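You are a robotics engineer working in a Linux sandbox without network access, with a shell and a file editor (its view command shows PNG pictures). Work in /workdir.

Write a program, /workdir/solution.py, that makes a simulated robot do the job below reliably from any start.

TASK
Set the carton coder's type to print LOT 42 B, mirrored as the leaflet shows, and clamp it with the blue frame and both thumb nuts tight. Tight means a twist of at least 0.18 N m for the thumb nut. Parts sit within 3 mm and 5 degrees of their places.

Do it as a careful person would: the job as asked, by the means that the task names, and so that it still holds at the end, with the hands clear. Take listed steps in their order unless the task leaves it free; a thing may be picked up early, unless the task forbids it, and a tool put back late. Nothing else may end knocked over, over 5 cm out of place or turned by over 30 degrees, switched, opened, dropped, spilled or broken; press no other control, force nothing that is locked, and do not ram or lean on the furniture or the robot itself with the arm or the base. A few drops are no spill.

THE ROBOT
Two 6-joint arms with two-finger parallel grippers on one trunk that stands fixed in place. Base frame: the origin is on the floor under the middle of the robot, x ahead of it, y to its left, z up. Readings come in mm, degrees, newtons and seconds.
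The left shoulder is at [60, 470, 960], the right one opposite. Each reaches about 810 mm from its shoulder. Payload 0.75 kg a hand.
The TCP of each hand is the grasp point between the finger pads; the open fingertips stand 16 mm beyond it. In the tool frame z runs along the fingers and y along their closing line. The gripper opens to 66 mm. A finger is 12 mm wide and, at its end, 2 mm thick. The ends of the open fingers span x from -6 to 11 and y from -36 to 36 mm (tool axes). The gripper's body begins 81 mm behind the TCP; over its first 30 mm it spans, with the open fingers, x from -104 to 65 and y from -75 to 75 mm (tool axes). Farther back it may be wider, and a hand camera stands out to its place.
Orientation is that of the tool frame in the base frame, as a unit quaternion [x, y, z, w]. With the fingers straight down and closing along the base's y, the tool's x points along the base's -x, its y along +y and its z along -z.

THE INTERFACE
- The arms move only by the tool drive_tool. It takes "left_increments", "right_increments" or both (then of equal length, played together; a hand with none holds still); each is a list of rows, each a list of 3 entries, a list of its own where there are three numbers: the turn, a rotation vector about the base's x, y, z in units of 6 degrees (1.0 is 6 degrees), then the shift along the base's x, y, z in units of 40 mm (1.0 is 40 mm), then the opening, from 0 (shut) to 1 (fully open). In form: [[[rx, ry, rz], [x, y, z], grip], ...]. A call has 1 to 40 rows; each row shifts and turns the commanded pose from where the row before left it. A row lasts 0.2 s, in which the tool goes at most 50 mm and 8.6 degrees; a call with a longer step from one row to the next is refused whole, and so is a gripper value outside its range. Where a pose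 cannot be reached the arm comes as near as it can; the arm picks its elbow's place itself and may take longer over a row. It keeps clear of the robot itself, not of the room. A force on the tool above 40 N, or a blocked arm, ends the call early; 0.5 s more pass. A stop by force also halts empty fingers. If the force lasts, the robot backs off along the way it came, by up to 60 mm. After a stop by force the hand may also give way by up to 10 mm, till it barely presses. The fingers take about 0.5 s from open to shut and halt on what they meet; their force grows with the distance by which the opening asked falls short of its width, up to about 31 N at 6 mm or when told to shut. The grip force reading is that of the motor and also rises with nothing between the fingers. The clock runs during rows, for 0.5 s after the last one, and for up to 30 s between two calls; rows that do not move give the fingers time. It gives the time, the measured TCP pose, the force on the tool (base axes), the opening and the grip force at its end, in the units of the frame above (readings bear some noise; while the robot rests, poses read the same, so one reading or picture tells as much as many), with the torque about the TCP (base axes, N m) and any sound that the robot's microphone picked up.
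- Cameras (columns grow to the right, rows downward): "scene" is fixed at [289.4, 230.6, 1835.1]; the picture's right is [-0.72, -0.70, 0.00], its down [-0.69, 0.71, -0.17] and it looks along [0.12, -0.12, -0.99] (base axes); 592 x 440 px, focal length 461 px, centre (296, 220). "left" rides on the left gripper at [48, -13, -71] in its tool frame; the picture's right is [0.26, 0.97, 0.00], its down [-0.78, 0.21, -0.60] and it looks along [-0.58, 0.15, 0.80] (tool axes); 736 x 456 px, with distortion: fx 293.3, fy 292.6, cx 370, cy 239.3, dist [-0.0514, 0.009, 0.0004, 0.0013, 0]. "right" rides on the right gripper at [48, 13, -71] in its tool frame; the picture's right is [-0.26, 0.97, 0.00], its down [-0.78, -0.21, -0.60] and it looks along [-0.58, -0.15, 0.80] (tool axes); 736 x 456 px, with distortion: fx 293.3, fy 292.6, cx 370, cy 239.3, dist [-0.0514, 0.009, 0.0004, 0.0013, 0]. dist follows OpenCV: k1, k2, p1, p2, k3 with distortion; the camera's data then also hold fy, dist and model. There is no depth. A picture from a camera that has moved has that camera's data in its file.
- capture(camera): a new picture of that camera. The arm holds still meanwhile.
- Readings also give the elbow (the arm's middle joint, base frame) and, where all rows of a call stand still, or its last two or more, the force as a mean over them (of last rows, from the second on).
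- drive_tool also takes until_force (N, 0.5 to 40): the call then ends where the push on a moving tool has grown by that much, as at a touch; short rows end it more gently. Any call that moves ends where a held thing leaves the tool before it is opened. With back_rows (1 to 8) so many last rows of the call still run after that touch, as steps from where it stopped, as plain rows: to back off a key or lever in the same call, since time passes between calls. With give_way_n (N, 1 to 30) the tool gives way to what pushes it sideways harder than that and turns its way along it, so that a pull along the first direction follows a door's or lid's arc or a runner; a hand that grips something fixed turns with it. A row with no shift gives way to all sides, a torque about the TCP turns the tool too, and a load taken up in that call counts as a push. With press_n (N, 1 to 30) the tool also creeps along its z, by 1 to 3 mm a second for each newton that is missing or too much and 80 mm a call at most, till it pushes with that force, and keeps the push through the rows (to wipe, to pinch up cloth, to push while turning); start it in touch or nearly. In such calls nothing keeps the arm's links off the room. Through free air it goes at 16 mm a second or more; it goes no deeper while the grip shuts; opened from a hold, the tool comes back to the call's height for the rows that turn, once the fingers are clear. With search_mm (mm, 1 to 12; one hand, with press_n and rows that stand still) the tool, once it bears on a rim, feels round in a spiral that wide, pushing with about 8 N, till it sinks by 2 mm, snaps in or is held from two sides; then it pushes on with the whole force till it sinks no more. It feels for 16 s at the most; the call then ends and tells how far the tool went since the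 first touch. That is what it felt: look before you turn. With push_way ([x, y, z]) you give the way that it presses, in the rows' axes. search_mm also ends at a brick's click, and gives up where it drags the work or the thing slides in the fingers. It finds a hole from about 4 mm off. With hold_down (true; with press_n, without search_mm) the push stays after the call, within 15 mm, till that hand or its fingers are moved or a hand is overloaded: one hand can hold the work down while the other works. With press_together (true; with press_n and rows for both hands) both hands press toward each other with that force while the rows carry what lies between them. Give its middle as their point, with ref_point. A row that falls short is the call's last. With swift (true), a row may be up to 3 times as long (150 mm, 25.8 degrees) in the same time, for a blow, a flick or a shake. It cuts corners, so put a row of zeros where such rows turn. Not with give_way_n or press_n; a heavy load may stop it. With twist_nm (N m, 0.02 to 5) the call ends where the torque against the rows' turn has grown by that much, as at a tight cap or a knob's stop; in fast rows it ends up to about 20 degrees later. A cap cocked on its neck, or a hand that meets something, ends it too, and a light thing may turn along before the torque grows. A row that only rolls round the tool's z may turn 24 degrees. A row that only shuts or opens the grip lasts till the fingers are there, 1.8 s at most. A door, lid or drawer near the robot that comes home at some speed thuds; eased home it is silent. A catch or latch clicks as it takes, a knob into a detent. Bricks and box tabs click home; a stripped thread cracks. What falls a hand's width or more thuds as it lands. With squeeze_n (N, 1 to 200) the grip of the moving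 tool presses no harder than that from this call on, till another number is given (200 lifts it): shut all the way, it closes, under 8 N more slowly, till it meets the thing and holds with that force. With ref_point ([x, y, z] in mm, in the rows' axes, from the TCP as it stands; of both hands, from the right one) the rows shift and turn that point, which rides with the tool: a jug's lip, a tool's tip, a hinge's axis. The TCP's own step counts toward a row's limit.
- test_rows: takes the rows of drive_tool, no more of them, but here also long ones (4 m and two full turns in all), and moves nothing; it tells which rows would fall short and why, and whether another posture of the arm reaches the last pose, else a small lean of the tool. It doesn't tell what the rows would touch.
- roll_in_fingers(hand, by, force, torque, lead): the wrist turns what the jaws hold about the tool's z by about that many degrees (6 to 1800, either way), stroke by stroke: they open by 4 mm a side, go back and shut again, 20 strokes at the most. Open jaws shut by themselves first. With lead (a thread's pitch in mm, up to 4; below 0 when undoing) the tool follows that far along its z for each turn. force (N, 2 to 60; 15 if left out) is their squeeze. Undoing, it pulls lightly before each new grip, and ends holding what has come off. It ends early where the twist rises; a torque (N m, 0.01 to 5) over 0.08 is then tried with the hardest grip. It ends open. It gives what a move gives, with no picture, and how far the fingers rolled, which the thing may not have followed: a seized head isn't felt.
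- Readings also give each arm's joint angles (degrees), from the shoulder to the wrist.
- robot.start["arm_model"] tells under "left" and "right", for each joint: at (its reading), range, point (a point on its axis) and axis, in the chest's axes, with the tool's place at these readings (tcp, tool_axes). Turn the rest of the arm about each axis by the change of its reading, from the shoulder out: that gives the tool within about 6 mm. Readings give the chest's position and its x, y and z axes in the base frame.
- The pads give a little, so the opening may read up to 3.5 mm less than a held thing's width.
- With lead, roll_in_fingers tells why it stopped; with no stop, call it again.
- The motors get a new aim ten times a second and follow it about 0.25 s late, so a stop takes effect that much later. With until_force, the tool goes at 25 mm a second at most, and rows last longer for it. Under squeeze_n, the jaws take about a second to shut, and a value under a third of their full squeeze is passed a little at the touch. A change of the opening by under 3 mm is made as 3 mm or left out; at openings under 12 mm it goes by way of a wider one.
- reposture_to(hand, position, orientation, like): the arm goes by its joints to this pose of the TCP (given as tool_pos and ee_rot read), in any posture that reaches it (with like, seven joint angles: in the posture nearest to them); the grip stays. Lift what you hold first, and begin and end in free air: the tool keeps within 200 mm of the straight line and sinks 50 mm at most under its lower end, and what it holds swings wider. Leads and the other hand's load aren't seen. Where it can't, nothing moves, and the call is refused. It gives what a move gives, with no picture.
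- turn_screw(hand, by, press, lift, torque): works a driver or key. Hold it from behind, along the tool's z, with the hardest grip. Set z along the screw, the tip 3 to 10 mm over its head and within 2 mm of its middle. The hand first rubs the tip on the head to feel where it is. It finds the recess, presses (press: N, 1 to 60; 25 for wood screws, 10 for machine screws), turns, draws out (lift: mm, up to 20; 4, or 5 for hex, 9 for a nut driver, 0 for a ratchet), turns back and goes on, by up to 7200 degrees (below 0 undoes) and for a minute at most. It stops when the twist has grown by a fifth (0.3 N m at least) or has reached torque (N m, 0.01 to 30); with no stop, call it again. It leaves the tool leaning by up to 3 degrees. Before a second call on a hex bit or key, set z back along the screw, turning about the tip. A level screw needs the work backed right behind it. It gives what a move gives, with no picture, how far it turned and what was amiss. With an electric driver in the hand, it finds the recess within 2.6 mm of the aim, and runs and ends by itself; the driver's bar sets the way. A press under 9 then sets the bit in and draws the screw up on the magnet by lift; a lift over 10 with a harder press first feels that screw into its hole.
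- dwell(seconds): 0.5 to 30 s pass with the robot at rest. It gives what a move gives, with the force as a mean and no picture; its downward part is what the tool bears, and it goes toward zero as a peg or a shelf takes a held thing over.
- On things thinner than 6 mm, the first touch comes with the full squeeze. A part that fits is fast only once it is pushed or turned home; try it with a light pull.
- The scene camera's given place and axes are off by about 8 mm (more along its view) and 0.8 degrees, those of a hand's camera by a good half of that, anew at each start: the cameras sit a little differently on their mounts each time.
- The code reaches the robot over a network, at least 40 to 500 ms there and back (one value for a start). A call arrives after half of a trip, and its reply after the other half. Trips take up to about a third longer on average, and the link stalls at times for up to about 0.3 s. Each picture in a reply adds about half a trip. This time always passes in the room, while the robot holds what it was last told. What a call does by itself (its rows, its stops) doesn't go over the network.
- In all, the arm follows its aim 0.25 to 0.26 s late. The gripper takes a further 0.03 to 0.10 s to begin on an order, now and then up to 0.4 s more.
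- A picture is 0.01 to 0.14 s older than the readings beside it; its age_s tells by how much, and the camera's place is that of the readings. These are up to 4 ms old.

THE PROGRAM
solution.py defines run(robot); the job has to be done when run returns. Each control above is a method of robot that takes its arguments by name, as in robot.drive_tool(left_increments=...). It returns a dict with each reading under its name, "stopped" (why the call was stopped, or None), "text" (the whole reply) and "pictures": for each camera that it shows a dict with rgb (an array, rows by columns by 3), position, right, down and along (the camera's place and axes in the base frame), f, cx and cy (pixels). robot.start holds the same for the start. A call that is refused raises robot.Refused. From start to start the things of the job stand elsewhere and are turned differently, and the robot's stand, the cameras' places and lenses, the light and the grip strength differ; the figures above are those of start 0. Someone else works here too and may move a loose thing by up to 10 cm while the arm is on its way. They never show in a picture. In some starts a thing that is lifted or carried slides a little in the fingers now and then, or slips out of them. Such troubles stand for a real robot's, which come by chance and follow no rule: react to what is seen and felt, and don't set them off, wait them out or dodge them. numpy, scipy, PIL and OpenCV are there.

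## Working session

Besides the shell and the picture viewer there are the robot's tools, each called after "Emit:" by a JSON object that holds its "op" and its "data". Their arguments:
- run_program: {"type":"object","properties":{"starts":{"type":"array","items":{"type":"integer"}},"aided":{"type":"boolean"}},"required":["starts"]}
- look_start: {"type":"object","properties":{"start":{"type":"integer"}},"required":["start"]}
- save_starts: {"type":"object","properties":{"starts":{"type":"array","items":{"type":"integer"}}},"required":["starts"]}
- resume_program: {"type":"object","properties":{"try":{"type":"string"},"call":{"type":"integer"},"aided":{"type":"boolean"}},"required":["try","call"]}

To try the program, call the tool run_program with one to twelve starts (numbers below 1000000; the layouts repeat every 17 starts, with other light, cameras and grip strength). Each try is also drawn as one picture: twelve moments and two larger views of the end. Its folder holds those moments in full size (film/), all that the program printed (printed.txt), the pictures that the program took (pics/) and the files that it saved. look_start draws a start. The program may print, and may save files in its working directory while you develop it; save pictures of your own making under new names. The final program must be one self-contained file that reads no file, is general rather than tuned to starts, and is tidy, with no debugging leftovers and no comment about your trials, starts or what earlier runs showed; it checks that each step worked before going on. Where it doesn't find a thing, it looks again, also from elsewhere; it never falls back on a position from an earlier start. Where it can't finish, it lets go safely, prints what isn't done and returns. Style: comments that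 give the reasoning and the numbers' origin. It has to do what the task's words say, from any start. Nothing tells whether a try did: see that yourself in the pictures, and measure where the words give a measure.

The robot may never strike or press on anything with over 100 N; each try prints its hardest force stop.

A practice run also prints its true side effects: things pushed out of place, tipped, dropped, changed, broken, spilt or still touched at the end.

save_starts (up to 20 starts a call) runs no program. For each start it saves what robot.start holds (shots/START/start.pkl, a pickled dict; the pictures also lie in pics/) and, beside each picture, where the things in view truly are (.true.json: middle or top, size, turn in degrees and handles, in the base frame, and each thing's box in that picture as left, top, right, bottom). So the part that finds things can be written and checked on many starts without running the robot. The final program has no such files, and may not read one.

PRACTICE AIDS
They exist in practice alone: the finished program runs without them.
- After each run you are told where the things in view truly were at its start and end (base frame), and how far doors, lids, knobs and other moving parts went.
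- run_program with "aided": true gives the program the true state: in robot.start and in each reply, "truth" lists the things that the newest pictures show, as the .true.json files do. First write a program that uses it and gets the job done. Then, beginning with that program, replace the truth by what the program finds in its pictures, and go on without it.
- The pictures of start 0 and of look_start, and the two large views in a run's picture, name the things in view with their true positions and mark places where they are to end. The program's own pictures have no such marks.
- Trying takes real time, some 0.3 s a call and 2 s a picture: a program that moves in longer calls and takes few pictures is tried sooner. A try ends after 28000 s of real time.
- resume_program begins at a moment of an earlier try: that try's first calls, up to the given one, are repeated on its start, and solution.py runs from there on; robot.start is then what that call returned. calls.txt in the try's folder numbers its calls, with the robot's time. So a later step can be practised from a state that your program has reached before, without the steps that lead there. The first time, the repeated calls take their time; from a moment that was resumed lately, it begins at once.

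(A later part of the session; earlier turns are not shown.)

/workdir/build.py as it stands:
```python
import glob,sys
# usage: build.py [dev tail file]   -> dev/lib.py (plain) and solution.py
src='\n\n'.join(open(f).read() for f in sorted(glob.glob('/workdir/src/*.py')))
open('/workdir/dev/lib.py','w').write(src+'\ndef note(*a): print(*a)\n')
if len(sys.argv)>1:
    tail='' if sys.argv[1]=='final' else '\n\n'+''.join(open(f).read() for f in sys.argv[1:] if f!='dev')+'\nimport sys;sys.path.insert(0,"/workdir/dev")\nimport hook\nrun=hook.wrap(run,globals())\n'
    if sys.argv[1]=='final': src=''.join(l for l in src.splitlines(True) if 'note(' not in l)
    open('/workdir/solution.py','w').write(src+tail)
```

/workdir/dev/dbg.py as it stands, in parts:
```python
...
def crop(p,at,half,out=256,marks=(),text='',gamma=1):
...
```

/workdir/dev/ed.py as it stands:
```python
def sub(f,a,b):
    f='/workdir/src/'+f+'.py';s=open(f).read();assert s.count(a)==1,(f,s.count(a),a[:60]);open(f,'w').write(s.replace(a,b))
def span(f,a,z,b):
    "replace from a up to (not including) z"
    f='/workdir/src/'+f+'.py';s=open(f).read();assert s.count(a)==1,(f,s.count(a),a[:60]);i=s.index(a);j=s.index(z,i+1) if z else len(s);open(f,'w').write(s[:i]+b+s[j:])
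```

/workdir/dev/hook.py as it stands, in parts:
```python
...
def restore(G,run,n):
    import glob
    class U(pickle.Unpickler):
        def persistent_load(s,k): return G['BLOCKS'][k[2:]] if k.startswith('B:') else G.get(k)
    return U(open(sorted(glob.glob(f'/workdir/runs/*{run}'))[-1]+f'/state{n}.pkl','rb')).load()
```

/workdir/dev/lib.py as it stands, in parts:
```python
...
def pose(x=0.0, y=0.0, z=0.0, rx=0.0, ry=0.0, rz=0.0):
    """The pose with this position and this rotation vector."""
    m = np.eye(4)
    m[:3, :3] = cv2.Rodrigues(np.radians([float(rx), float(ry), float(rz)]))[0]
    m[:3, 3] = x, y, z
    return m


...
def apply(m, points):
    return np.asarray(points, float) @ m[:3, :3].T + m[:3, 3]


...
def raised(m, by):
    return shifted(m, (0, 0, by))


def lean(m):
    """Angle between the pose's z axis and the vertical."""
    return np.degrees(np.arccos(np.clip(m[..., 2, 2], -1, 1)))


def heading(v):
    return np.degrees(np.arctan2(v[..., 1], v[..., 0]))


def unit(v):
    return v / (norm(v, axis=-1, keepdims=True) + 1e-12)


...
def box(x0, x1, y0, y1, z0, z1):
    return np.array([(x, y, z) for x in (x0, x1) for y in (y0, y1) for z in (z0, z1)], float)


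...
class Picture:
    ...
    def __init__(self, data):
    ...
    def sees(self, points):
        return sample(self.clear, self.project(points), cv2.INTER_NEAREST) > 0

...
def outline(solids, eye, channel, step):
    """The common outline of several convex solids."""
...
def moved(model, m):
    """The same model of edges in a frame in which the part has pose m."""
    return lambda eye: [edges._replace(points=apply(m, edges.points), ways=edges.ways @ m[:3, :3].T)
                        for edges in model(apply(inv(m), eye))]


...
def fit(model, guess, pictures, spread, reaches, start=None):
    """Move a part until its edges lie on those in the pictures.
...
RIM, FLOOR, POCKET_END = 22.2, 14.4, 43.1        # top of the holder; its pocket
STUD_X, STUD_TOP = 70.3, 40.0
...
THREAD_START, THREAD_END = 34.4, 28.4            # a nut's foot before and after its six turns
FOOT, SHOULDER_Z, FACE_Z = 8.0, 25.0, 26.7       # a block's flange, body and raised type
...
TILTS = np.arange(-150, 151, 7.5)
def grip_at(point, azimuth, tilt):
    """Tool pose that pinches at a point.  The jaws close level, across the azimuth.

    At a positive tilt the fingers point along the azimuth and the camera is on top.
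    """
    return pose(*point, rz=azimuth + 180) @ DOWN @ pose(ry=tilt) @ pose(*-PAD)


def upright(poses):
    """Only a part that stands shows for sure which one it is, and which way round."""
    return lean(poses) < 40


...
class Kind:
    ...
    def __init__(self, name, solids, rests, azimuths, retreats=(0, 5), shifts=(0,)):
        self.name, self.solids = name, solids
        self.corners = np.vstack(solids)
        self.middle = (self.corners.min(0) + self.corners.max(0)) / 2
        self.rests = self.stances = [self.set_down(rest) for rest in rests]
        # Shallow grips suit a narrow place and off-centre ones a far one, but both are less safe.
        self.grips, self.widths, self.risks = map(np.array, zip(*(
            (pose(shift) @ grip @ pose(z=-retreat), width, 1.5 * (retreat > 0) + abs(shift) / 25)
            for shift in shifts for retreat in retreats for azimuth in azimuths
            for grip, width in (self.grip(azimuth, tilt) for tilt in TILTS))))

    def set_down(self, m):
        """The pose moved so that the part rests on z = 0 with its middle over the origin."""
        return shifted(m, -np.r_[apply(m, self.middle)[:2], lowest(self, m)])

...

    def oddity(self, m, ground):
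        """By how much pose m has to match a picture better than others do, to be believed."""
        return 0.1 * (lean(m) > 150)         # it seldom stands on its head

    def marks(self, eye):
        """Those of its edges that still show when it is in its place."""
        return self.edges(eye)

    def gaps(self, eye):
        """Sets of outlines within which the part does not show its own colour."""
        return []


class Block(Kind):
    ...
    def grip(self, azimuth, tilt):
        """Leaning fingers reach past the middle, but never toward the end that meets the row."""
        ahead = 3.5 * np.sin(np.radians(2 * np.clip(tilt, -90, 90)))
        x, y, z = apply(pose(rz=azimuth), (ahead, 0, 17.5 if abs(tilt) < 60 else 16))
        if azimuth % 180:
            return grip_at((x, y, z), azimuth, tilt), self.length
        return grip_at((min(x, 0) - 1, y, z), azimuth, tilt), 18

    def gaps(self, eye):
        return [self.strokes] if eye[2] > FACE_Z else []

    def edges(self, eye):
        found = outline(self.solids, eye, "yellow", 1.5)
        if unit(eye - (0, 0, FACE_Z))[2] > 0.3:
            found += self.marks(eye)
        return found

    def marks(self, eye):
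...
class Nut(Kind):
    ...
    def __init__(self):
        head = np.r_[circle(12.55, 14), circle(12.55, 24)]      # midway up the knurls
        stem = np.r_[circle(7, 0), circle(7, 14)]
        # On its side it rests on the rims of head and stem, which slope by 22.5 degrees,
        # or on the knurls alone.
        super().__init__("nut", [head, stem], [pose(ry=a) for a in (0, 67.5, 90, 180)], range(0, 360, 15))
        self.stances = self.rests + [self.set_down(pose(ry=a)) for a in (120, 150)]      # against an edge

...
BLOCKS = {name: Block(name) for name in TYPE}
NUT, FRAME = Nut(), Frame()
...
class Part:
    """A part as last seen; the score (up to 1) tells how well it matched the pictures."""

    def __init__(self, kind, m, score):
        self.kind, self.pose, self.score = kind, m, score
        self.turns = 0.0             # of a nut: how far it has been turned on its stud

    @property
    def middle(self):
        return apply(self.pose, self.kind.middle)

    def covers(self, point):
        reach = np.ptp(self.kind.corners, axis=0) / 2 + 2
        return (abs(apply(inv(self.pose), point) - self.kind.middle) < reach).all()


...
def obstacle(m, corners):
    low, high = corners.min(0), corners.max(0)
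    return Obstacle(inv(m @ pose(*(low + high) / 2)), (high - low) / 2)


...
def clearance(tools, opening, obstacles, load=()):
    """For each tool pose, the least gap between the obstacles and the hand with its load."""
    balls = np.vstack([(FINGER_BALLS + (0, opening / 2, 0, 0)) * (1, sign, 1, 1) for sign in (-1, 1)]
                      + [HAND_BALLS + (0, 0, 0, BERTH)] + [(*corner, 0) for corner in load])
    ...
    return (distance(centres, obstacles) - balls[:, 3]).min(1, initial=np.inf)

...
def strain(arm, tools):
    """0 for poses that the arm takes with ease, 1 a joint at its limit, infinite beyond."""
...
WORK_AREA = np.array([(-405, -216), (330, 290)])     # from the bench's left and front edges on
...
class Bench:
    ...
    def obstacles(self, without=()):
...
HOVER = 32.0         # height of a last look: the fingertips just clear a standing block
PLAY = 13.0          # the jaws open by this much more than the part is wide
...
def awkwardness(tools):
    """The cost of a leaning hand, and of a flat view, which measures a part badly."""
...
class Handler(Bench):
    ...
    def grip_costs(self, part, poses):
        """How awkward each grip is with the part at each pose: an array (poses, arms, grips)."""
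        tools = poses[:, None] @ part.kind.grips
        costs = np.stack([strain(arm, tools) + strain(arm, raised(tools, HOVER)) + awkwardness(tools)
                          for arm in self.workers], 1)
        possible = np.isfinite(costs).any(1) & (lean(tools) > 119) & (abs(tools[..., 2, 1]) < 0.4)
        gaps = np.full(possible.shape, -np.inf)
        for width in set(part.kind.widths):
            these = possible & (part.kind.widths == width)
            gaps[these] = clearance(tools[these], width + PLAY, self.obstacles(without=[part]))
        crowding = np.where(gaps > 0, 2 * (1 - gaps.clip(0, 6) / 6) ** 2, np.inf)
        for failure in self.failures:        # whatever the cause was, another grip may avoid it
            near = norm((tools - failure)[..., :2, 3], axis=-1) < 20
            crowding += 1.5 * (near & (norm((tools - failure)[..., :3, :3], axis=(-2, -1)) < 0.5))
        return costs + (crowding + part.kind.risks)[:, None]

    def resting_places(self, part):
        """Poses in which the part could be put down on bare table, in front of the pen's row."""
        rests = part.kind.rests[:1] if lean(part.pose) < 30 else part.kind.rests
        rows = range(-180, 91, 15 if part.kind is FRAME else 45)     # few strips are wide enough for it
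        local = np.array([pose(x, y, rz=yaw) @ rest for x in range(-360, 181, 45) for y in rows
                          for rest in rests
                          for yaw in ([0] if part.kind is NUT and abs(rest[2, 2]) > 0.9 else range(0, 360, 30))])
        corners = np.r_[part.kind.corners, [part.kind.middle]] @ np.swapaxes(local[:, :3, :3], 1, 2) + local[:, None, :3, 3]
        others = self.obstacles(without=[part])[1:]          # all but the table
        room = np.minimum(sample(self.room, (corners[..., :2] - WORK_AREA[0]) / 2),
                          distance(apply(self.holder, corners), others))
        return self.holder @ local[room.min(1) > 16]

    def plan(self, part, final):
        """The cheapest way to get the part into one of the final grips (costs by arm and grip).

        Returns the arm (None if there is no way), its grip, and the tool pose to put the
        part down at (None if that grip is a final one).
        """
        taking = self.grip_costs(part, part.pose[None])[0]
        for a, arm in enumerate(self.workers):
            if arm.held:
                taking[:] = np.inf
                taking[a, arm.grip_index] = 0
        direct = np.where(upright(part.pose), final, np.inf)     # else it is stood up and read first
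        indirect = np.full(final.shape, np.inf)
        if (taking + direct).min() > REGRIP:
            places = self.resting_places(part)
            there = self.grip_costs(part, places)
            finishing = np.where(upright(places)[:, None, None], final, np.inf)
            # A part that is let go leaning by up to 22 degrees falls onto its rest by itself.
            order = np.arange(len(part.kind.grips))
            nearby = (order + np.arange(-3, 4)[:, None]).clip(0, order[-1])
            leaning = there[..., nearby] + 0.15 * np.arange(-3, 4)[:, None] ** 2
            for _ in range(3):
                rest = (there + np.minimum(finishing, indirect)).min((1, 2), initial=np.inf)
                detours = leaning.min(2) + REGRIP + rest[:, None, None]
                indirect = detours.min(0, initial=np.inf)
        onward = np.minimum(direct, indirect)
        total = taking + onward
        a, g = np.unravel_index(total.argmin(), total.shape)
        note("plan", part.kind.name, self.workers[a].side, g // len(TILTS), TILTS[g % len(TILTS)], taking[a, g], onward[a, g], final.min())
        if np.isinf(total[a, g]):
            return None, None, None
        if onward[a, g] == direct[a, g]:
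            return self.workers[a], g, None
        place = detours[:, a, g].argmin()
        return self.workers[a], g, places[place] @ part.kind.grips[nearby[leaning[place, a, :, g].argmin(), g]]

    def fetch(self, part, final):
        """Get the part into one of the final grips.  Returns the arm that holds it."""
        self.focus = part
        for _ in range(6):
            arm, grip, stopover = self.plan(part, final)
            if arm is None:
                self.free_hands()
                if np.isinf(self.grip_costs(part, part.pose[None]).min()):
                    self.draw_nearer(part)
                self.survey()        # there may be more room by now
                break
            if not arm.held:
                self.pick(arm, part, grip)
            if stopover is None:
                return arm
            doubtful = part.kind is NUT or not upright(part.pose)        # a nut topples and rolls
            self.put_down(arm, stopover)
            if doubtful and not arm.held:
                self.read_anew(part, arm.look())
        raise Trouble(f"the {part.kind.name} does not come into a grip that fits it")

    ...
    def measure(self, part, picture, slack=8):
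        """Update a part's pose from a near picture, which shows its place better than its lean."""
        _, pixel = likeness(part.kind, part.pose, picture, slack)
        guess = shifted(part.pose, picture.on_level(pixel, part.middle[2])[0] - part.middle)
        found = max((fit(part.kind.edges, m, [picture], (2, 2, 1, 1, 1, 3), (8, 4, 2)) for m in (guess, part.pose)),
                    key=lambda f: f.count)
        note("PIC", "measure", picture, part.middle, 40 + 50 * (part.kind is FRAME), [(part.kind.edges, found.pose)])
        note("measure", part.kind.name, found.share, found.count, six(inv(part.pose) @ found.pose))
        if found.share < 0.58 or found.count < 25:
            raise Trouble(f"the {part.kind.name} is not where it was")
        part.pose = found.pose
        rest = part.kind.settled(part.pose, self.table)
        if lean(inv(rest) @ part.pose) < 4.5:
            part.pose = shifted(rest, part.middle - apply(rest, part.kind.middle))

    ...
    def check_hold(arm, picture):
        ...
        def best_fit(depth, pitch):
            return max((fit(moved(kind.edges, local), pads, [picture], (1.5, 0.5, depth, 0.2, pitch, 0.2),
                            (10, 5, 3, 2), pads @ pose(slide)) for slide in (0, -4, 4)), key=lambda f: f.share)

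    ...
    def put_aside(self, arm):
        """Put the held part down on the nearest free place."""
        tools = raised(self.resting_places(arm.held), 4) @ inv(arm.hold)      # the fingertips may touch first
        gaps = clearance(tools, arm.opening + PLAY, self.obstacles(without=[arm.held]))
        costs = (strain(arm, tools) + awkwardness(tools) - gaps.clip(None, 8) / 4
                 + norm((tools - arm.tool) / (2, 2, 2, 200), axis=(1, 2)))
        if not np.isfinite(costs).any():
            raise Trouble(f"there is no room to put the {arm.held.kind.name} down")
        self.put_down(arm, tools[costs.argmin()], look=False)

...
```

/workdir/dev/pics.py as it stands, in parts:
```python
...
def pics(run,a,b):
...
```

View /workdir/tmp/a.png

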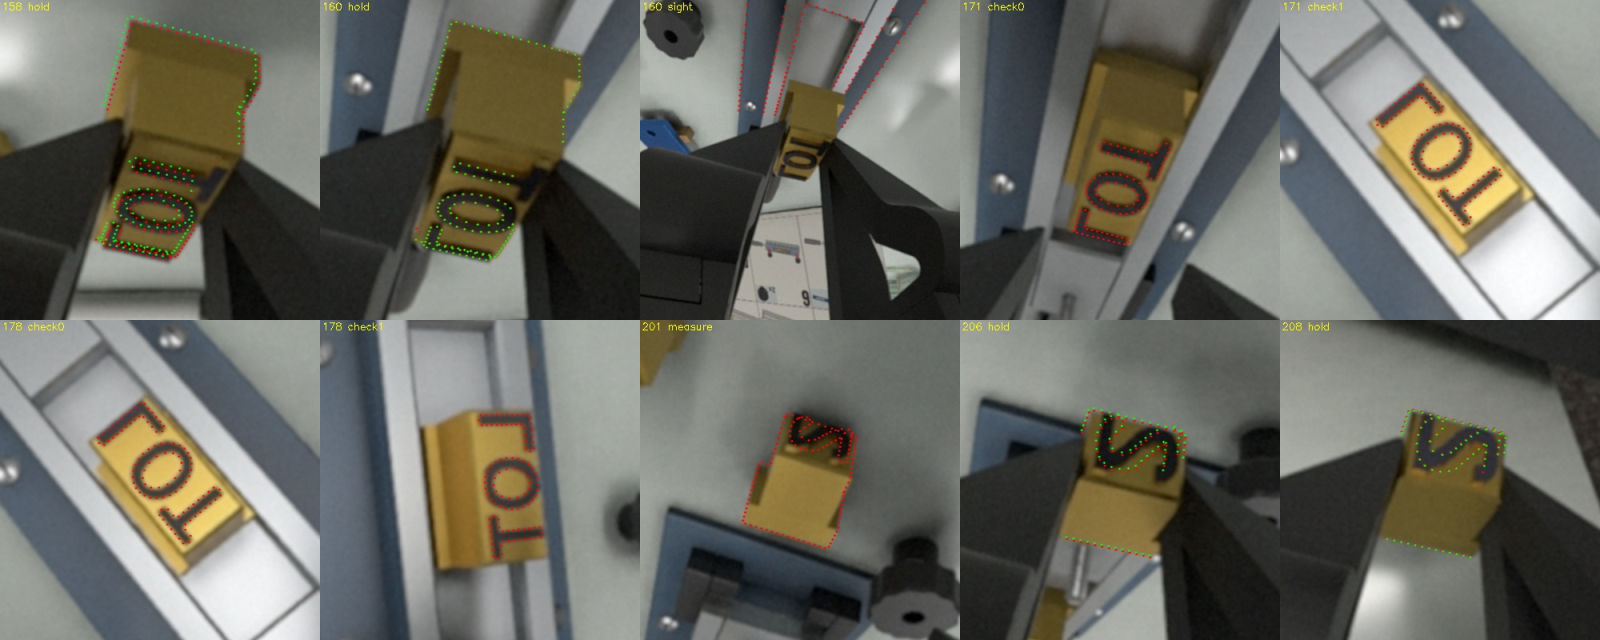

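```bash
cd /workdir && cat > tmp/e.py <<'E'
import sys;sys.path.insert(0,'dev')
from ed import *
span('f_hand','''        tools = poses[:, None] @ part.kind.grips
''','''    def resting_places''','''        kind, others = part.kind, self.obstacles(without=[part])
        costs = np.full((len(poses), len(self.workers), len(kind.grips)), np.inf, np.float32)
        for g, grip in enumerate(kind.grips):
            tools = poses @ grip
            possible = (lean(tools) > 119) & (abs(tools[:, 2, 1]) < 0.4)     # from above, jaws level
            if not possible.any():
                continue
            tools = tools[possible]
            gaps = clearance(tools, kind.widths[g] + PLAY, others)
            cost = np.where(gaps > 0, 2 * (1 - gaps.clip(0, 6) / 6) ** 2, np.inf)
            cost += awkwardness(tools) + kind.risks[g]
            for failure in self.failures:        # whatever the cause was, another grip may avoid it
                apart = tools - failure
                cost += 1.5 * ((norm(apart[:, :2, 3], axis=1) < 20) & (norm(apart[:, :3, :3], axis=(1, 2)) < 0.5))
            for a, arm in enumerate(self.workers):
                costs[possible, a, g] = cost + strain(arm, tools) + strain(arm, raised(tools, HOVER))
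        return costs

''')
sub('f_hand','''                          for rest in rests
                          for yaw in ([0] if part.kind is NUT and abs(rest[2, 2]) > 0.9 else range(0, 360, 30))])''','''                          for rest in rests for yaw in range(0, 360, 30)])''')
sub('f_hand','''        taking = self.grip_costs(part, part.pose[None])[0]
''','''        poses = part.kind.alike(part.pose)
        takings = self.grip_costs(part, poses)
        taking = takings.min(0)
''')
sub('f_hand','''            order = np.arange(len(part.kind.grips))
            nearby = (order + np.arange(-3, 4)[:, None]).clip(0, order[-1])
            leaning = there[..., nearby] + 0.15 * np.arange(-3, 4)[:, None] ** 2
''','''            family, tilt = np.divmod(np.arange(len(part.kind.grips)), len(TILTS))
            steps = np.arange(-3, 4)[:, None]
            nearby = family * len(TILTS) + (tilt + steps).clip(0, len(TILTS) - 1)
            leaning = there[..., nearby] + np.float32(0.15 * steps ** 2)
''')
sub('f_hand','''            return None, None, None
''','''            return None, None, None
        part.pose = poses[takings[:, a, g].argmin()]
''')
sub('f_hand','self.grip_costs(part, part.pose[None]).min()','self.grip_costs(part, part.kind.alike(part.pose)).min()')
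sub('c_parts','''    def oddity(self, m, ground):
        """By''','''    def alike(self, m):
        """The poses that cannot be told from pose m."""
        return m[None]

    def oddity(self, m, ground):
        """By''')
span('c_parts','''        super().__init__("nut"''','''    def edges(self, eye):
        found = [edges._replace(rough=0.8)''','''        super().__init__("nut", [head, stem], [pose(ry=a) for a in (0, 67.5, 90, 180, -90, -67.5)], [0])
        # It may also come to lean on an edge.
        self.stances = [self.set_down(pose(ry=a)) for a in (0, 67.5, 90, 120, 150, 180)]

    def grip(self, azimuth, tilt):
        return grip_at((0, 0, 18), azimuth, tilt), self.width

    def alike(self, m):
        """It has no front.  The first of the poses leans about its y axis, as the rests do."""
        return np.array([m @ pose(rz=heading(-m[2, :3]) + spin) for spin in range(0, 360, 15)])

    def settled(self, m, table):
        spun = self.alike(m)[0]
        return super().settled(spun, table) @ inv(spun) @ m

''')
span('c_parts','''        """Leaning fingers reach past''','''    def gaps(self, eye):
        return [self.strokes]''','''        """Leaning fingers reach past the middle, but never toward the end that meets the row.

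        On the flanks they keep off the flange, unless they come from its side.
        """
        ahead = 3.5 * np.sin(np.radians(2 * np.clip(tilt, -90, 90)))
        x, y, _ = apply(pose(rz=azimuth), (ahead, 0, 0))
        if azimuth % 180:
            return grip_at((x, y, 17.5 if abs(tilt) < 60 else 16), azimuth, tilt), self.length
        if abs(tilt) > 90:
            return grip_at((0, 0, 5), azimuth, tilt), 24
        return grip_at((min(x, 0) - 1, y, 17.5 if abs(tilt) < 75 else 18.5), azimuth, tilt), 18

''')
sub('c_parts','''        found = outline(self.solids, eye, "yellow", 1.5)
        if unit(eye - (0, 0, FACE_Z))[2] > 0.3:
            found += self.marks(eye)
        return found
''','''        return self.shape(eye) + (self.marks(eye) if unit(eye - (0, 0, FACE_Z))[2] > 0.3 else [])

    def shape(self, eye):
        return outline(self.solids, eye, "yellow", 1.5)
''')
sub('c_parts','''    def marks(self, eye):
        """Those of''','''    def shape(self, eye):
        """Those of its edges that are the same whichever way round it lies."""
        return self.edges(eye)

    def marks(self, eye):
        """Those of''')
sub('c_parts','''    def covers(self, point):''','''    @property
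    def edges(self):
        return self.kind.edges if upright(self.pose) else self.kind.shape

    def covers(self, point):''')
sub('f_hand','fit(part.kind.edges, m, [picture], (2, 2, 1','fit(part.edges, m, [picture], (2, 2, 1')
sub('f_hand','fit(moved(kind.edges, local)','fit(moved(arm.held.edges, local)')
E
python3 tmp/e.py; python3 build.py; cat > tmp/q1.py <<'E'
import sys,time,resource;sys.path.insert(0,'/workdir/dev')
from dbg import *
import lib,hook
B=BLOCKS['B']
for name in ('B','LOT'):
  B=BLOCKS[name]
  print([(int(t),int(B.widths[k]),round(float(clearance(B.grips[[k,k+82,k+164]],B.widths[k],[obstacle(pose(),box(-B.length/2,B.length/2,-30,30,0,8))]).min()),1)) for k,t in enumerate(TILTS) if abs(t)>40 and abs(t)<100])
j=hook.restore(vars(lib),'035_start41',691)
nut=[p for p in j.parts if p.kind is NUT and lean(p.pose)>90][0]
final=j.grip_costs(nut,j.holder@np.array([pose(STUD_X, 0, THREAD_START, rz=yaw) for yaw in range(0, 360, 15)])).min(0)
def sim(part,final):
  for i in range(5):
    t0=time.time();arm,g,stop=j.plan(part,final);print(round(time.time()-t0,1),'s MB',resource.getrusage(0).ru_maxrss//1000)
    if stop is None: break
    m=stop@inv(part.kind.grips[g]);part.pose=part.kind.settled(m,j.table);print('  ->',lean(m),lean(part.pose),apply(inv(j.holder),part.middle))
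sim(nut,final)
j=hook.restore(vars(lib),'035_start41',410)
b=[p for p in j.parts if p.kind.name=='B'][0];print(lean(b.pose))
final=j.grip_costs(b,j.holder@pose(-36,0,FLOOR)[None])[0]+np.where(b.kind.widths==18,0,np.inf);sim(b,final)
E
OMP_NUM_THREADS=1 python3 tmp/q1.py
```

```text
[(-97, 24, -6.1), (-90, 18, 3.1), (-82, 18, 3.8), (-75, 18, 4.2), (-67, 18, 3.1), (-60, 18, 3.2), (-52, 18, 3.3), (-45, 18, 3.6), (45, 18, 3.6), (52, 18, 3.3), (60, 18, 3.2), (67, 18, 3.1), (75, 18, 3.6), (82, 18, 2.1), (90, 18, 0.9), (97, 24, -6.1)]
[(-97, 24, -6.8), (-90, 18, 2.5), (-82, 18, 3.8), (-75, 18, 4.2), (-67, 18, 3.1), (-60, 18, 3.2), (-52, 18, 3.3), (-45, 18, 3.6), (45, 18, 3.6), (52, 18, 3.3), (60, 18, 3.2), (67, 18, 3.1), (75, 18, 2.4), (82, 18, 0.4), (90, 18, -1.5), (97, 24, -6.1)]
plan nut right 0 150.0 1.0105387 7.092612782493234 0.07438017
2.7 s MB 227
  -> 105.00000000000001 90.00000000005795 [135.1  -89.82  12.55]
plan nut right 0 52.5 0.8759579 2.947233298793435 0.07438017
2.6 s MB 230
  -> 7.500000000000012 0.0 [ 89.61 -90.68  12.  ]
plan nut right 0 7.5 0.018595042 0.10921672731637955 0.07438017
0.1 s MB 230
179.99999829245272
plan B left 2 -135.0 0.6694215 8.12000384926796 0.6448861360549927
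4.9 s MB 230
  -> 105.00000000000001 90.00000000005795 [-359.87 -180.22    8.8 ]
plan B left 0 52.5 0.99409175 3.7618283331394196 0.6448861360549927
4.8 s MB 230
  -> 7.500000000000012 0.0 [-360.66 -180.     12.5 ]
plan B left 0 30.0 0.29752067 0.6448861360549927 0.6448861360549927
0.1 s MB 230
```

```bash
cd /workdir && cat > tmp/e.py <<'E'
import sys;sys.path.insert(0,'dev')
from ed import *
sub('f_hand','''    def plan(self, part, final):''','''    def brink(self, places):
        """A toll of up to 2 on places from which a part might roll off the bench."""
        edge = ((inv(self.holder) @ places)[:, :2, 3] - WORK_AREA[0]).min(1)
        return 2 * (1 - edge / 120).clip(0) ** 2

    def plan(self, part, final):''')
sub('f_hand','''REGRIP + rest[:, None, None]''','''REGRIP + (rest + self.brink(places))[:, None, None]''')
sub('f_hand','''awkwardness(tools) - gaps.clip(None, 8) / 4
''','''awkwardness(tools) + self.brink(tools) - gaps.clip(None, 8) / 4
''')
E
python3 tmp/e.py; python3 build.py;OMP_NUM_THREADS=1 python3 tmp/q1.py | tail -16; echo 6 > tmp/n.txt; python3 build.py dev/t_drop.py; rm -f runs/0[012]*/near.pkl; df -h . | tail -1
```

```text
2.4 s MB 228
  -> 105.00000000000001 90.00000000005795 [135.1  -89.82  12.55]
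plan nut right 0 52.5 0.8759579 2.947233298793435 0.07438017
2.4 s MB 230
  -> 7.500000000000012 0.0 [ 89.61 -90.68  12.  ]
plan nut right 0 7.5 0.018595042 0.10921672731637955 0.07438017
0.1 s MB 230
179.99999829245272
plan B left 2 -135.0 0.6694215 8.12000384926796 0.6448861360549927
4.9 s MB 230
  -> 105.00000000000001 90.00000000005795 [-270.22    0.13    8.8 ]
plan B left 0 52.5 0.99409175 3.7618283331394196 0.6448861360549927
5.0 s MB 230
  -> 7.500000000000012 0.0 [-270.66   -0.     12.5 ]
plan B left 0 30.0 0.29752067 0.6448861360549927 0.6448861360549927
0.1 s MB 230
/dev/vda        252G   38G   44G  47% /
```

Emit:
{"op": "run_program", "data": {"starts": [41,46,48,49,50,51], "aided": true}}

```text
start 41: the program ran to its end; ended at 1105 s after 535 calls; force stops 0; side effects: none; picture: runs/036_start41/film.png
truly, at the start (base frame, mm): letter b type block middle [530.0, 203.0, 755.0], turned -89.0 degrees; figure two type block middle [528.0, 128.0, 755.0], turned -76.0 degrees; figure four type block middle [456.0, 51.0, 755.0], turned -172.0 degrees; word lot type block middle [451.0, 258.0, 755.0], turned 97.0 degrees; clamp frame middle [366.0, -210.0, 756.0], turned -88.0 degrees; thumb nut middle [458.0, 113.0, 753.0], turned -41.0 degrees; thumb nut middle [320.0, 173.0, 753.0], turned 27.0 degrees; letter a type block middle [386.0, 205.0, 763.0], turned -88.0 degrees; figure seven type block middle [394.0, -1.0, 763.0], turned -88.0 degrees; frame rest middle [366.0, -210.0, 747.0], turned -88.0 degrees; figure one type block middle [390.0, 90.0, 763.0], turned -88.0 degrees; type board middle [390.0, 105.0, 745.0], turned -88.0 degrees; type holder middle [531.0, -65.0, 763.0], turned -88.0 degrees; marker cap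 middle [628.0, 238.0, 749.0], turned 10.0 degrees; marker pen middle [638.0, 187.0, 750.0], turned 10.0 degrees; leaflet middle [591.0, -381.0, 874.0], turned -133.0 degrees
truly, at the end (base frame, mm): letter b type block middle [529.0, 13.0, 769.0], turned -88.0 degrees; figure two type block middle [529.0, -3.0, 769.0], turned -88.0 degrees; figure four type block middle [530.0, -19.0, 769.0], turned -88.0 degrees; word lot type block middle [531.0, -45.0, 769.0], turned -88.0 degrees; clamp frame middle [530.0, -19.0, 766.0], turned -88.0 degrees; thumb nut middle [532.0, -90.0, 787.0], turned -115.0 degrees; thumb nut middle [527.0, 50.0, 787.0], turned 80.0 degrees; leaflet middle [591.0, -381.0, 874.0], turned -133.0 degrees; frame rest middle [365.0, -211.0, 747.0], turned -88.0 degrees; letter a type block middle [386.0, 205.0, 763.0], turned -88.0 degrees
truly, parts that move: rear open box tuck flap turns from 10 (shut) to 80 (open) degrees: 62 at the start, 62 to 62 on the way, 62 at the end; rear open box lid turns from 0 (shut) to 115 (open) degrees: 115 at the start, 115 to 115 on the way, 115 at the end; rear open box right dust flap turns from 0 (shut) to 150 (open) degrees: 112 at the start, 112 to 112 on the way, 112 at the end; rear open box left dust flap turns from 0 (shut) to 150 (open) degrees: 112 at the start, 112 to 112 on the way, 112 at the end
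ALL DONE

start 46: the program ran to its end; ended at 1757 s after 935 calls; force stops 0; side effects: none; picture: runs/036_start46/film.png
truly, at the start (base frame, mm): letter b type block middle [436.0, 2.0, 769.0], turned -115.0 degrees; figure two type block middle [417.0, 119.0, 769.0], turned 83.0 degrees; figure four type block middle [407.0, -109.0, 769.0], turned -19.0 degrees; word lot type block middle [489.0, 218.0, 769.0], turned -65.0 degrees; clamp frame middle [415.0, -254.0, 771.0], turned -109.0 degrees; thumb nut middle [413.0, 47.0, 768.0], turned -110.0 degrees; thumb nut middle [268.0, 247.0, 768.0], turned -20.0 degrees; figure one type block middle [349.0, 92.0, 777.0], turned -84.0 degrees; figure seven type block middle [359.0, 2.0, 777.0], turned -84.0 degrees; letter a type block middle [336.0, 206.0, 777.0], turned -84.0 degrees; type board middle [347.0, 107.0, 760.0], turned -84.0 degrees; frame rest middle [415.0, -254.0, 762.0], turned -109.0 degrees; type holder middle [501.0, -52.0, 778.0], turned -84.0 degrees; leaflet middle [584.0, -363.0, 889.0], turned -129.0 degrees; rear open box tuck flap middle [724.0, -116.0, 928.0], turned to 62.0 degrees (shut 10.0, open 80.0)
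truly, at the end (base frame, mm): letter b type block middle [492.0, 25.0, 783.0], turned -83.0 degrees; figure two type block middle [494.0, 9.0, 783.0], turned -83.0 degrees; figure four type block middle [496.0, -6.0, 783.0], turned -83.0 degrees; word lot type block middle [499.0, -32.0, 783.0], turned -83.0 degrees; clamp frame middle [497.0, -7.0, 781.0], turned -83.0 degrees; thumb nut middle [504.0, -77.0, 802.0], turned -156.0 degrees; thumb nut middle [179.0, 87.0, 59.0], turned -19.0 degrees; letter a type block middle [336.0, 206.0, 777.0], turned -84.0 degrees; leaflet middle [584.0, -363.0, 889.0], turned -129.0 degrees; frame rest middle [419.0, -228.0, 762.0], turned -105.0 degrees
truly, parts that move: rear open box tuck flap turns from 10 (shut) to 80 (open) degrees: 62 at the start, 62 to 62 on the way, 62 at the end; rear open box lid turns from 0 (shut) to 115 (open) degrees: 115 at the start, 115 to 115 on the way, 115 at the end; rear open box right dust flap turns from 0 (shut) to 150 (open) degrees: 112 at the start, 112 to 112 on the way, 112 at the end; rear open box left dust flap turns from 0 (shut) to 150 (open) degrees: 112 at the start, 112 to 112 on the way, 112 at the end
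Trying again: the 2 is not where it was
Trying again: the nut is not to be seen
Trying again: the nut is not to be seen
Trying again: the nut is not to be seen
Trying again: the nut is not to be seen
Trying again: the nut is not to be seen
Trying again: the nut is not to be seen
Trying again: the nut is not to be seen
GAVE UP the nut is not to be seen

start 48: the program ran to its end; ended at 2596 s after 1136 calls; force stops 0; side effects: none; picture: runs/036_start48/film.png
truly, at the start (base frame, mm): letter b type block middle [267.0, -40.0, 754.0], turned 18.0 degrees; figure two type block middle [351.0, 404.0, 754.0], turned -142.0 degrees; figure four type block middle [464.0, 258.0, 754.0], turned 121.0 degrees; word lot type block middle [528.0, 166.0, 757.0], turned 54.0 degrees; clamp frame middle [328.0, -165.0, 756.0], turned -89.0 degrees; thumb nut middle [412.0, 88.0, 753.0], turned 152.0 degrees; thumb nut middle [361.0, -39.0, 753.0], turned 61.0 degrees; leaflet middle [500.0, -315.0, 874.0], turned -139.0 degrees; figure one type block middle [348.0, 173.0, 762.0], turned -94.0 degrees; figure seven type block middle [342.0, 83.0, 762.0], turned -94.0 degrees; frame rest middle [328.0, -165.0, 747.0], turned -89.0 degrees; type board middle [348.0, 188.0, 745.0], turned -94.0 degrees; letter a type block middle [355.0, 288.0, 762.0], turned -94.0 degrees; rear open box tuck flap middle [681.0, -97.0, 913.0], turned to 62.0 degrees (shut 10.0, open 80.0); type holder middle [472.0, 5.0, 763.0], turned -94.0 degrees; rear open box lid middle [701.0, -95.0, 856.0], turned to 115.0 degrees (shut 0.0, open 115.0)
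truly, at the end (base frame, mm): letter b type block middle [478.0, 84.0, 768.0], turned -94.0 degrees; figure two type block middle [477.0, 68.0, 768.0], turned -94.0 degrees; figure four type block middle [476.0, 52.0, 768.0], turned -94.0 degrees; word lot type block middle [474.0, 26.0, 768.0], turned -94.0 degrees; clamp frame middle [476.0, 51.0, 766.0], turned -94.0 degrees; thumb nut middle [457.0, 7.0, 781.0], turned -117.0 degrees; thumb nut middle [471.0, -19.0, 787.0], turned 50.0 degrees; letter a type block middle [355.0, 284.0, 762.0], turned -93.0 degrees; leaflet middle [500.0, -315.0, 874.0], turned -139.0 degrees; figure one type block middle [348.0, 170.0, 762.0], turned -92.0 degrees; type board middle [349.0, 185.0, 745.0], turned -93.0 degrees; sweet sachet middle [558.0, -497.0, 750.0], turned 166.0 degrees; frame rest middle [328.0, -167.0, 747.0], turned -88.0 degrees; sweet sachet middle [569.0, -479.0, 744.0], turned 107.0 degrees
truly, parts that move: rear open box tuck flap turns from 10 (shut) to 80 (open) degrees: 62 at the start, 62 to 62 on the way, 62 at the end; rear open box lid turns from 0 (shut) to 115 (open) degrees: 115 at the start, 115 to 115 on the way, 115 at the end; rear open box left dust flap turns from 0 (shut) to 150 (open) degrees: 112 at the start, 112 to 112 on the way, 112 at the end; rear open box right dust flap turns from 0 (shut) to 150 (open) degrees: 112 at the start, 112 to 112 on the way, 112 at the end; check scale tare button slides from 0 (shut) to 2 (open) mm: -0 at the start, -0 to -0 on the way, -0 at the end
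Trying again: the left arm halted: stopped in row 7 (left hand): the held thing left the tool; the commanded p
Trying again: the 4 does not come into a grip that fits it
Trying again: the left arm halted: stopped in row 8 (left hand): the held thing left the tool; the commanded p
Trying again: the left hand is held up 5 mm from its aim
Trying again: the right arm halted: stopped in row 14 (right hand): the held thing left the tool; the commande
Trying again: the nut is not to be seen
Trying again: the nut is not to be seen
Trying again: the nut is not to be seen
Trying again: the nut is not to be seen
Trying again: the nut is not to be seen
Trying again: the nut is not to be seen
Trying again: the nut is not to be seen
Trying again: the nut is not to be seen
Trying again: the nut is not to be seen
GAVE UP the nut is not to be seen

start 49: the program ran to its end; ended at 1115 s after 536 calls; force stops 0; side effects: none; picture: runs/036_start49/film.png
truly, at the start (base frame, mm): letter b type block middle [411.0, 165.0, 762.0], turned -128.0 degrees; figure two type block middle [345.0, -72.0, 755.0], turned 169.0 degrees; figure four type block middle [403.0, 27.0, 762.0], turned 86.0 degrees; word lot type block middle [527.0, 287.0, 762.0], turned -167.0 degrees; clamp frame middle [299.0, -196.0, 763.0], turned -94.0 degrees; thumb nut middle [445.0, 112.0, 760.0], turned -105.0 degrees; thumb nut middle [446.0, 231.0, 760.0], turned -132.0 degrees; letter a type block middle [366.0, 220.0, 770.0], turned -96.0 degrees; figure one type block middle [354.0, 106.0, 770.0], turned -96.0 degrees; figure seven type block middle [345.0, 15.0, 770.0], turned -96.0 degrees; type board middle [356.0, 121.0, 752.0], turned -96.0 degrees; frame rest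 middle [299.0, -196.0, 754.0], turned -94.0 degrees; type holder middle [473.0, -67.0, 770.0], turned -96.0 degrees; marker pen middle [613.0, 167.0, 757.0], turned 2.0 degrees; marker cap middle [610.0, 220.0, 756.0], turned 2.0 degrees; leaflet middle [489.0, -389.0, 881.0], turned -141.0 degrees
truly, at the end (base frame, mm): letter b type block middle [481.0, 10.0, 776.0], turned -96.0 degrees; figure two type block middle [479.0, -6.0, 776.0], turned -96.0 degrees; figure four type block middle [478.0, -22.0, 776.0], turned -96.0 degrees; word lot type block middle [475.0, -47.0, 776.0], turned -96.0 degrees; clamp frame middle [478.0, -22.0, 773.0], turned 84.0 degrees; thumb nut middle [471.0, -92.0, 794.0], turned -54.0 degrees; thumb nut middle [485.0, 47.0, 794.0], turned -82.0 degrees; leaflet middle [489.0, -389.0, 881.0], turned -141.0 degrees; letter a type block middle [366.0, 220.0, 770.0], turned -96.0 degrees; frame rest middle [298.0, -196.0, 754.0], turned -94.0 degrees
truly, parts that move: rear open box tuck flap turns from 10 (shut) to 80 (open) degrees: 62 at the start, 62 to 62 on the way, 62 at the end; rear open box lid turns from 0 (shut) to 115 (open) degrees: 115 at the start, 115 to 115 on the way, 115 at the end; rear open box right dust flap turns from 0 (shut) to 150 (open) degrees: 112 at the start, 112 to 112 on the way, 112 at the end; rear open box left dust flap turns from 0 (shut) to 150 (open) degrees: 112 at the start, 112 to 112 on the way, 112 at the end
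ALL DONE

start 50: the program ran to its end; ended at 1758 s after 850 calls; force stops 0; side effects: none; picture: runs/036_start50/film.png
truly, at the start (base frame, mm): letter b type block middle [403.0, 157.0, 769.0], turned -106.0 degrees; figure two type block middle [405.0, 27.0, 769.0], turned 139.0 degrees; figure four type block middle [394.0, 73.0, 769.0], turned -147.0 degrees; word lot type block middle [478.0, 179.0, 769.0], turned -71.0 degrees; clamp frame middle [395.0, -188.0, 771.0], turned -80.0 degrees; thumb nut middle [371.0, 276.0, 768.0], turned -177.0 degrees; thumb nut middle [479.0, 295.0, 768.0], turned 104.0 degrees; figure seven type block middle [347.0, 30.0, 777.0], turned -81.0 degrees; frame rest middle [395.0, -188.0, 762.0], turned -80.0 degrees; type holder middle [491.0, -17.0, 778.0], turned -81.0 degrees; figure one type block middle [332.0, 119.0, 777.0], turned -81.0 degrees; letter a type block middle [313.0, 233.0, 777.0], turned -81.0 degrees; type board middle [329.0, 134.0, 760.0], turned -81.0 degrees; marker cap middle [549.0, 296.0, 764.0], turned 17.0 degrees; leaflet middle [590.0, -323.0, 889.0], turned -126.0 degrees; marker pen middle [566.0, 247.0, 765.0], turned 17.0 degrees
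truly, at the end (base frame, mm): letter b type block middle [478.0, 59.0, 783.0], turned -81.0 degrees; figure two type block middle [481.0, 43.0, 783.0], turned -81.0 degrees; figure four type block middle [483.0, 28.0, 783.0], turned -81.0 degrees; word lot type block middle [487.0, 3.0, 783.0], turned -81.0 degrees; clamp frame middle [484.0, 28.0, 781.0], turned -80.0 degrees; thumb nut middle [371.0, 276.0, 768.0], turned -177.0 degrees; thumb nut middle [652.0, 40.0, 767.0], turned 162.0 degrees; letter a type block middle [313.0, 233.0, 777.0], turned -81.0 degrees; leaflet middle [590.0, -323.0, 889.0], turned -126.0 degrees; marker cap middle [549.0, 296.0, 764.0], turned 17.0 degrees; frame rest middle [428.0, -180.0, 762.0], turned -83.0 degrees; type board middle [329.0, 134.0, 760.0], turned -81.0 degrees; figure one type block middle [332.0, 119.0, 777.0], turned -81.0 degrees
truly, parts that move: rear open box tuck flap turns from 10 (shut) to 80 (open) degrees: 62 at the start, 62 to 62 on the way, 62 at the end; rear open box lid turns from 0 (shut) to 115 (open) degrees: 115 at the start, 115 to 115 on the way, 115 at the end; rear open box right dust flap turns from 0 (shut) to 150 (open) degrees: 112 at the start, 112 to 112 on the way, 112 at the end; rear open box left dust flap turns from 0 (shut) to 150 (open) degrees: 112 at the start, 112 to 112 on the way, 112 at the end
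Trying again: the right arm halted: stopped in row 2 (right hand): the held thing left the tool; the commanded
Trying again: the right arm halted: stopped in row 2 (right hand): the held thing left the tool; the commanded
Trying again: the right arm halted: stopped in row 2 (right hand): the held thing left the tool; the commanded
Trying again: the 2 is not to be seen
Trying again: the 2 is not to be seen
Trying again: the 2 is not to be seen
Trying again: the 2 is not to be seen
Trying again: the 2 is not to be seen
Trying again: the 2 is not to be seen
Trying again: the 2 is not to be seen
GAVE UP the 2 is not to be seen

start 51: the program ran to its end; ended at 1253 s after 609 calls; force stops 0; side effects: none; picture: runs/036_start51/film.png
truly, at the start (base frame, mm): letter b type block middle [279.0, -136.0, 767.0], turned -45.0 degrees; figure two type block middle [380.0, 313.0, 767.0], turned 47.0 degrees; figure four type block middle [404.0, -85.0, 767.0], turned 132.0 degrees; word lot type block middle [476.0, 200.0, 767.0], turned -160.0 degrees; clamp frame middle [344.0, -258.0, 769.0], turned -85.0 degrees; thumb nut middle [403.0, 194.0, 766.0], turned 73.0 degrees; thumb nut middle [475.0, 292.0, 766.0], turned -128.0 degrees; figure one type block middle [341.0, 75.0, 775.0], turned -91.0 degrees; type board middle [341.0, 90.0, 758.0], turned -91.0 degrees; figure seven type block middle [339.0, -16.0, 775.0], turned -91.0 degrees; letter a type block middle [344.0, 190.0, 775.0], turned -91.0 degrees; type holder middle [472.0, -88.0, 776.0], turned -91.0 degrees; frame rest middle [344.0, -258.0, 760.0], turned -85.0 degrees; marker pen middle [594.0, 157.0, 763.0], turned 7.0 degrees; marker cap middle [587.0, 209.0, 762.0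], turned 7.0 degrees; leaflet middle [513.0, -407.0, 887.0], turned -136.0 degrees
truly, at the end (base frame, mm): letter b type block middle [474.0, -10.0, 781.0], turned -91.0 degrees; figure two type block middle [473.0, -26.0, 781.0], turned -91.0 degrees; figure four type block middle [473.0, -42.0, 781.0], turned -91.0 degrees; word lot type block middle [472.0, -68.0, 781.0], turned -91.0 degrees; clamp frame middle [473.0, -43.0, 779.0], turned -91.0 degrees; thumb nut middle [471.0, -113.0, 800.0], turned -111.0 degrees; thumb nut middle [474.0, 28.0, 800.0], turned -84.0 degrees; leaflet middle [513.0, -407.0, 887.0], turned -136.0 degrees; frame rest middle [343.0, -258.0, 760.0], turned -85.0 degrees; letter a type block middle [344.0, 190.0, 775.0], turned -91.0 degrees
truly, parts that move: rear open box tuck flap turns from 10 (shut) to 80 (open) degrees: 62 at the start, 62 to 62 on the way, 62 at the end; rear open box lid turns from 0 (shut) to 115 (open) degrees: 115 at the start, 115 to 115 on the way, 115 at the end; rear open box right dust flap turns from 0 (shut) to 150 (open) degrees: 112 at the start, 112 to 112 on the way, 112 at the end; rear open box left dust flap turns from 0 (shut) to 150 (open) degrees: 112 at the start, 112 to 112 on the way, 112 at the end
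ALL DONE
```

```bash
cd /workdir && for s in 46 48 50; do grep "TROUBLE\|DROP" runs/036_start$s/out.txt | grep -v "test drop" | cut -c1-70 | awk '/not to be seen/{if(n++)next}1' | tr '\n' ';'; echo; echo; done; n=$(grep "not to be seen" runs/036_start50/out.txt | head -1 | sed 's/\[\([0-9]*\).*/\1/'); ./w 036_start50 $((n-110)) $n "shut" | cut -c1-120
```

```text
[94 225s] DROP LOT [-77.  21.  92.] 0.00;[184 414s] DROP 4 [-17.   0.  39.] 17.60;[310 654s] TROUBLE the 2 is not where it was;[394 805s] DROP frame [180. -83.  99.] 0.00;[446 897s] DROP nut [-42. -71.  94.] 0.00;[480 947s] DROP nut [-24. -60.  96.] 0.00;[543 1053s] DROP nut [-188. -124.  101.] 0.00;[575 1108s] DROP nut [-205. -170.   70.] 0.00;[624 1196s] TROUBLE the nut is not to be seen;

[97 286s] DROP LOT [-49.  25.  96.] 0.00;[136 389s] TROUBLE the left arm halted: stopped in row 7 (left hand): ;[210 564s] DROP 4 [-45.   4. 100.] 0.00;[299 767s] TROUBLE the 4 does not come into a grip that fits it;[353 882s] DROP 2 [-171.   -7.   98.] 0.00;[419 1041s] DROP B [  86. -159.   91.] 0.00;[450 1108s] TROUBLE the left arm halted: stopped in row 8 (left hand):;[485 1190s] TROUBLE the left hand is held up 5 mm from its aim;[565 1369s] TROUBLE the right arm halted: stopped in row 14 (right han;[631 1514s] DROP nut [59. -5. 99.] 0.00;[660 1578s] DROP nut [138. -66.  85.] 0.00;[786 1876s] TROUBLE the nut is not to be seen;

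[181 393s] DROP frame [ 142. -103.  110.] 0.00;[212 454s] TROUBLE the right arm halted: stopped in row 2 (right hand);[243 506s] TROUBLE the right arm halted: stopped in row 2 (right hand);[276 556s] TROUBLE the right arm halted: stopped in row 2 (right hand);[328 652s] DROP nut [-251.   35.   98.] 0.00;[361 713s] DROP nut [-22.  28.  93.] 0.00;[443 882s] TROUBLE the 2 is not to be seen;

335 inspect LOT 0.93 192 [1.26 -0.48 -0.86 0.08 -0.05 -0.22] 0.61
335 inspect 4 0.96 88 [1.16 -0.19 -0.73 0.44 -0.18 -0.24] 0.22
335 inspect 2 0.99 93 [1.08 -0.33 -0.53 0.19 -0.1 0.02] 0.46
337 inspect B 1.00 110 [0.99 0.07 -0.84 0.59 0.02 -0.11] 0.65
339 inspect frame 0.95 334 [0.81 0.27 -0.56 -0.48 -0.06 0.28] 0.95
349 spot [474. 298. 754.] nut 0.90 [471.74 296.52 766.65] 2
351 spot [364. 279. 754.] nut 0.82 [363.79 277.39 767.47] 9
351 parts 7 0.79 1, A 0.70 0, 1 0.65 0, nut 0.90 1, nut 0.82 9,
351 plan nut left 0 30.00 0.26 0.30 0.07
353 measure nut 1.00 60 [0.1 0.43 1.2 0.07 0.18 1.08]
358 hold nut 1.00 [0.05 0.02 -0. ] 1.00 [0.04 0.2 -0.09]
361 DROP nut [-22. 28. 93.] 0.00
361 TROUBLE test drop
368 inspect LOT 0.74 152 [0.62 -1.53 -0.11 0.49 0.57 -0.17] 0.33
368 inspect 4 0.64 59 [0.42 -1.47 -0.61 0.14 0.74 -0.32] 0.14
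368 inspect 2 0.50 47 [0.08 -1.15 -1.26 0.34 0.86 0.69] 0.46
380 spot [470. 58. 754.] B 0.62 [471.39 60.27 780.45] 2
384 spot [471. 60. 754.] B 0.60 [471.53 61.29 780.48] 3
388 spot [485. -17. 754.] 7 0.16 [492.55 -46.98 771.17] 16
392 spot [485. -17. 754.] 1 0.23 [494.72 11.16 776.28] 13
392 spot [489. -40. 783.] nut 0.35 [509.42 -50.38 772. ] 93
392 spot [465. 99. 783.] nut 0.29 [462.05 107.16 813.27] 152
392 parts A 0.70 0, 1 0.65 0, nut 0.82 9, B 0.62 2, 7 0.79 1,
407 far off [-5.61 -5.32 -0.38]
419 spot [307. 233. 754.] A 0.54 [305.4 234.29 775.07] 6
423 spot [305. 234. 754.] A 0.71 [307.4 234.83 775.15] 3
427 spot [326. 117. 754.] 1 0.69 [325.99 121.53 774.89] 1
431 spot [326. 122. 754.] 1 0.70 [326. 121.52 775.35] 1
433 spot [337. 29. 754.] 7 0.63 [339.9 31.96 776.74] 1
437 spot [340. 32. 754.] 7 0.67 [340.06 31.5 775.89] 2
441 spot [641. 42. 754.] nut 0.94 [645.96 41.79 765.76] 65
443 spot [365. 281. 754.] nut 0.83 [364.63 279. 766.56] 1
443 parts A 0.71 2, 1 0.70 1, 7 0.67 1, nut 0.83 1, nut 0.94 65,
443 TROUBLE the 2 is not to be seen
```

```bash
cd /workdir && ./w 036_start50 181 280 "shut|spot|parts|inspect" | cut -c1-100; ./w 036_start48 660 786 "shut|parts|seat|hold" | cut -c1-100 | grep -v "spot.*\] [A17] "; python3 dev/tru.py 036_start46 543 580 nut | cut -c1-120; ./v 036_start50 'v0368|v020[0-9]meas|v023[0-9]meas' 4 330; cp tmp/a.png tmp/b.png; python3 - <<'E'
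import cv2,glob,numpy as np
a=cv2.imread('/workdir/tmp/b.png');f=sorted(glob.glob('/workdir/runs/036_start48/pics/*.png'))
import sys;sys.path.insert(0,'/workdir/dev')
from pics import *
j,P=pics('036_start48',740,786);c=np.array([457,7,781.])
P=sorted([p for p in P if p.sees(c[None])[0]],key=lambda p:norm(p.camera[:3,3]-c))[:4]
cv2.imwrite('/workdir/tmp/a.png',np.vstack([a,np.hstack([crop(p,c,70,330,[],str(p.n),.8) for p in P])]))
E
```

```text
181 DROP frame [142. -103. 110.] 0.00
181 TROUBLE test drop
198 plan frame left 0 -150.00 inf inf 0.08
198 draw nearer frame right 42 0.00 [322.13 -136.61 780.56]
212 TROUBLE the right arm halted: stopped in row 2 (right hand): the held thing left the tool; the c
229 plan frame left 0 -150.00 inf inf 0.08
229 draw nearer frame right 42 0.00 [322.13 -136.61 780.57]
243 TROUBLE the right arm halted: stopped in row 2 (right hand): the held thing left the tool; the c
262 plan frame left 0 -150.00 inf inf 0.08
262 draw nearer frame right 42 0.00 [322.13 -136.61 781.02]
276 TROUBLE the right arm halted: stopped in row 2 (right hand): the held thing left the tool; the c
660 DROP nut [138. -66. 85.] 0.00
660 TROUBLE test drop
667 inspect LOT 0.80 164 [-0.87 0.32 -0.25 -0.17 0.18 -0.12] 0.50
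669 inspect 4 0.92 85 [-1.04 0.14 -0.92 -0.43 0.35 -0.06] 0.23
669 inspect 2 0.95 75 [-1.14 0.4 -0.84 0.1 0.71 0.12] 0.49
671 inspect B 0.94 103 [-0.63 0.02 -1.32 -0.08 -0.05 0.35] 0.75
671 inspect frame 0.86 306 [-1.31 1.18 -0.58 0.23 -0.39 -0.11] 0.85
681 spot [426. -111. 741.] nut 0.93 [426.74 -112.32 754.81] 178
681 plan nut left 0 142.50 1.72 6.70 0.07
684 measure nut 1.00 81 [-0.98 0.33 1.21 -1.13 0.76 0.78]
692 put down [0.63 -0.13 0.8 ]
698 spot [446. 322. 741.] nut 0.92 [444.09 329.7 752.08] 65
698 plan nut left 0 -37.50 0.24 2.73 0.07
700 measure nut 1.00 75 [-0.98 -0.83 0.4 -0.21 -0.13 -0.92]
708 put down [-0.82 -1.79 -0.06]
714 spot [420. -82. 741.] nut 0.88 [418.82 -79.96 753.62] 2
714 plan nut right 0 -15.00 0.06 0.07 0.07
717 measure nut 0.93 70 [1.38 0.51 0.38 0.05 0.79 -1.19]
724 sight 0.94 101 [-0.5 0.76 0.17 -0.17 0.15 0.06]
745 inspect nut 0.77 115 [-1.23 -0.45 -0.45 0.02 -0.84 0.45] 0.75
778 spot [456. 147. 741.] nut 0.35 [462.72 134.57 757.4 ] 149
782 spot [434. -34. 741.] nut 0.45 [440.67 -26.55 752.45] 67
786 spot [441. -27. 741.] nut 0.40 [439.65 -20.4 758.13] 171
786 TROUBLE the nut is not to be seen
543 drive
571 drive ('thumb nut', [70.2, -0.1, 46.0], 287.0, 0) ('thumb nut', [-182.8, -189.7, 12.0], 329.0, 180)
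572 drive ('thumb nut', [70.2, -0.1, 46.0], 287.0, 0) ('thumb nut', [-182.7, -188.7, 43.0], 329.0, 180)
574 drive ('thumb nut', [70.2, -0.1, 46.0], 287.0, 0) ('thumb nut', [-132.2, -302.7, -697.0], 64.0, 90)
2
```

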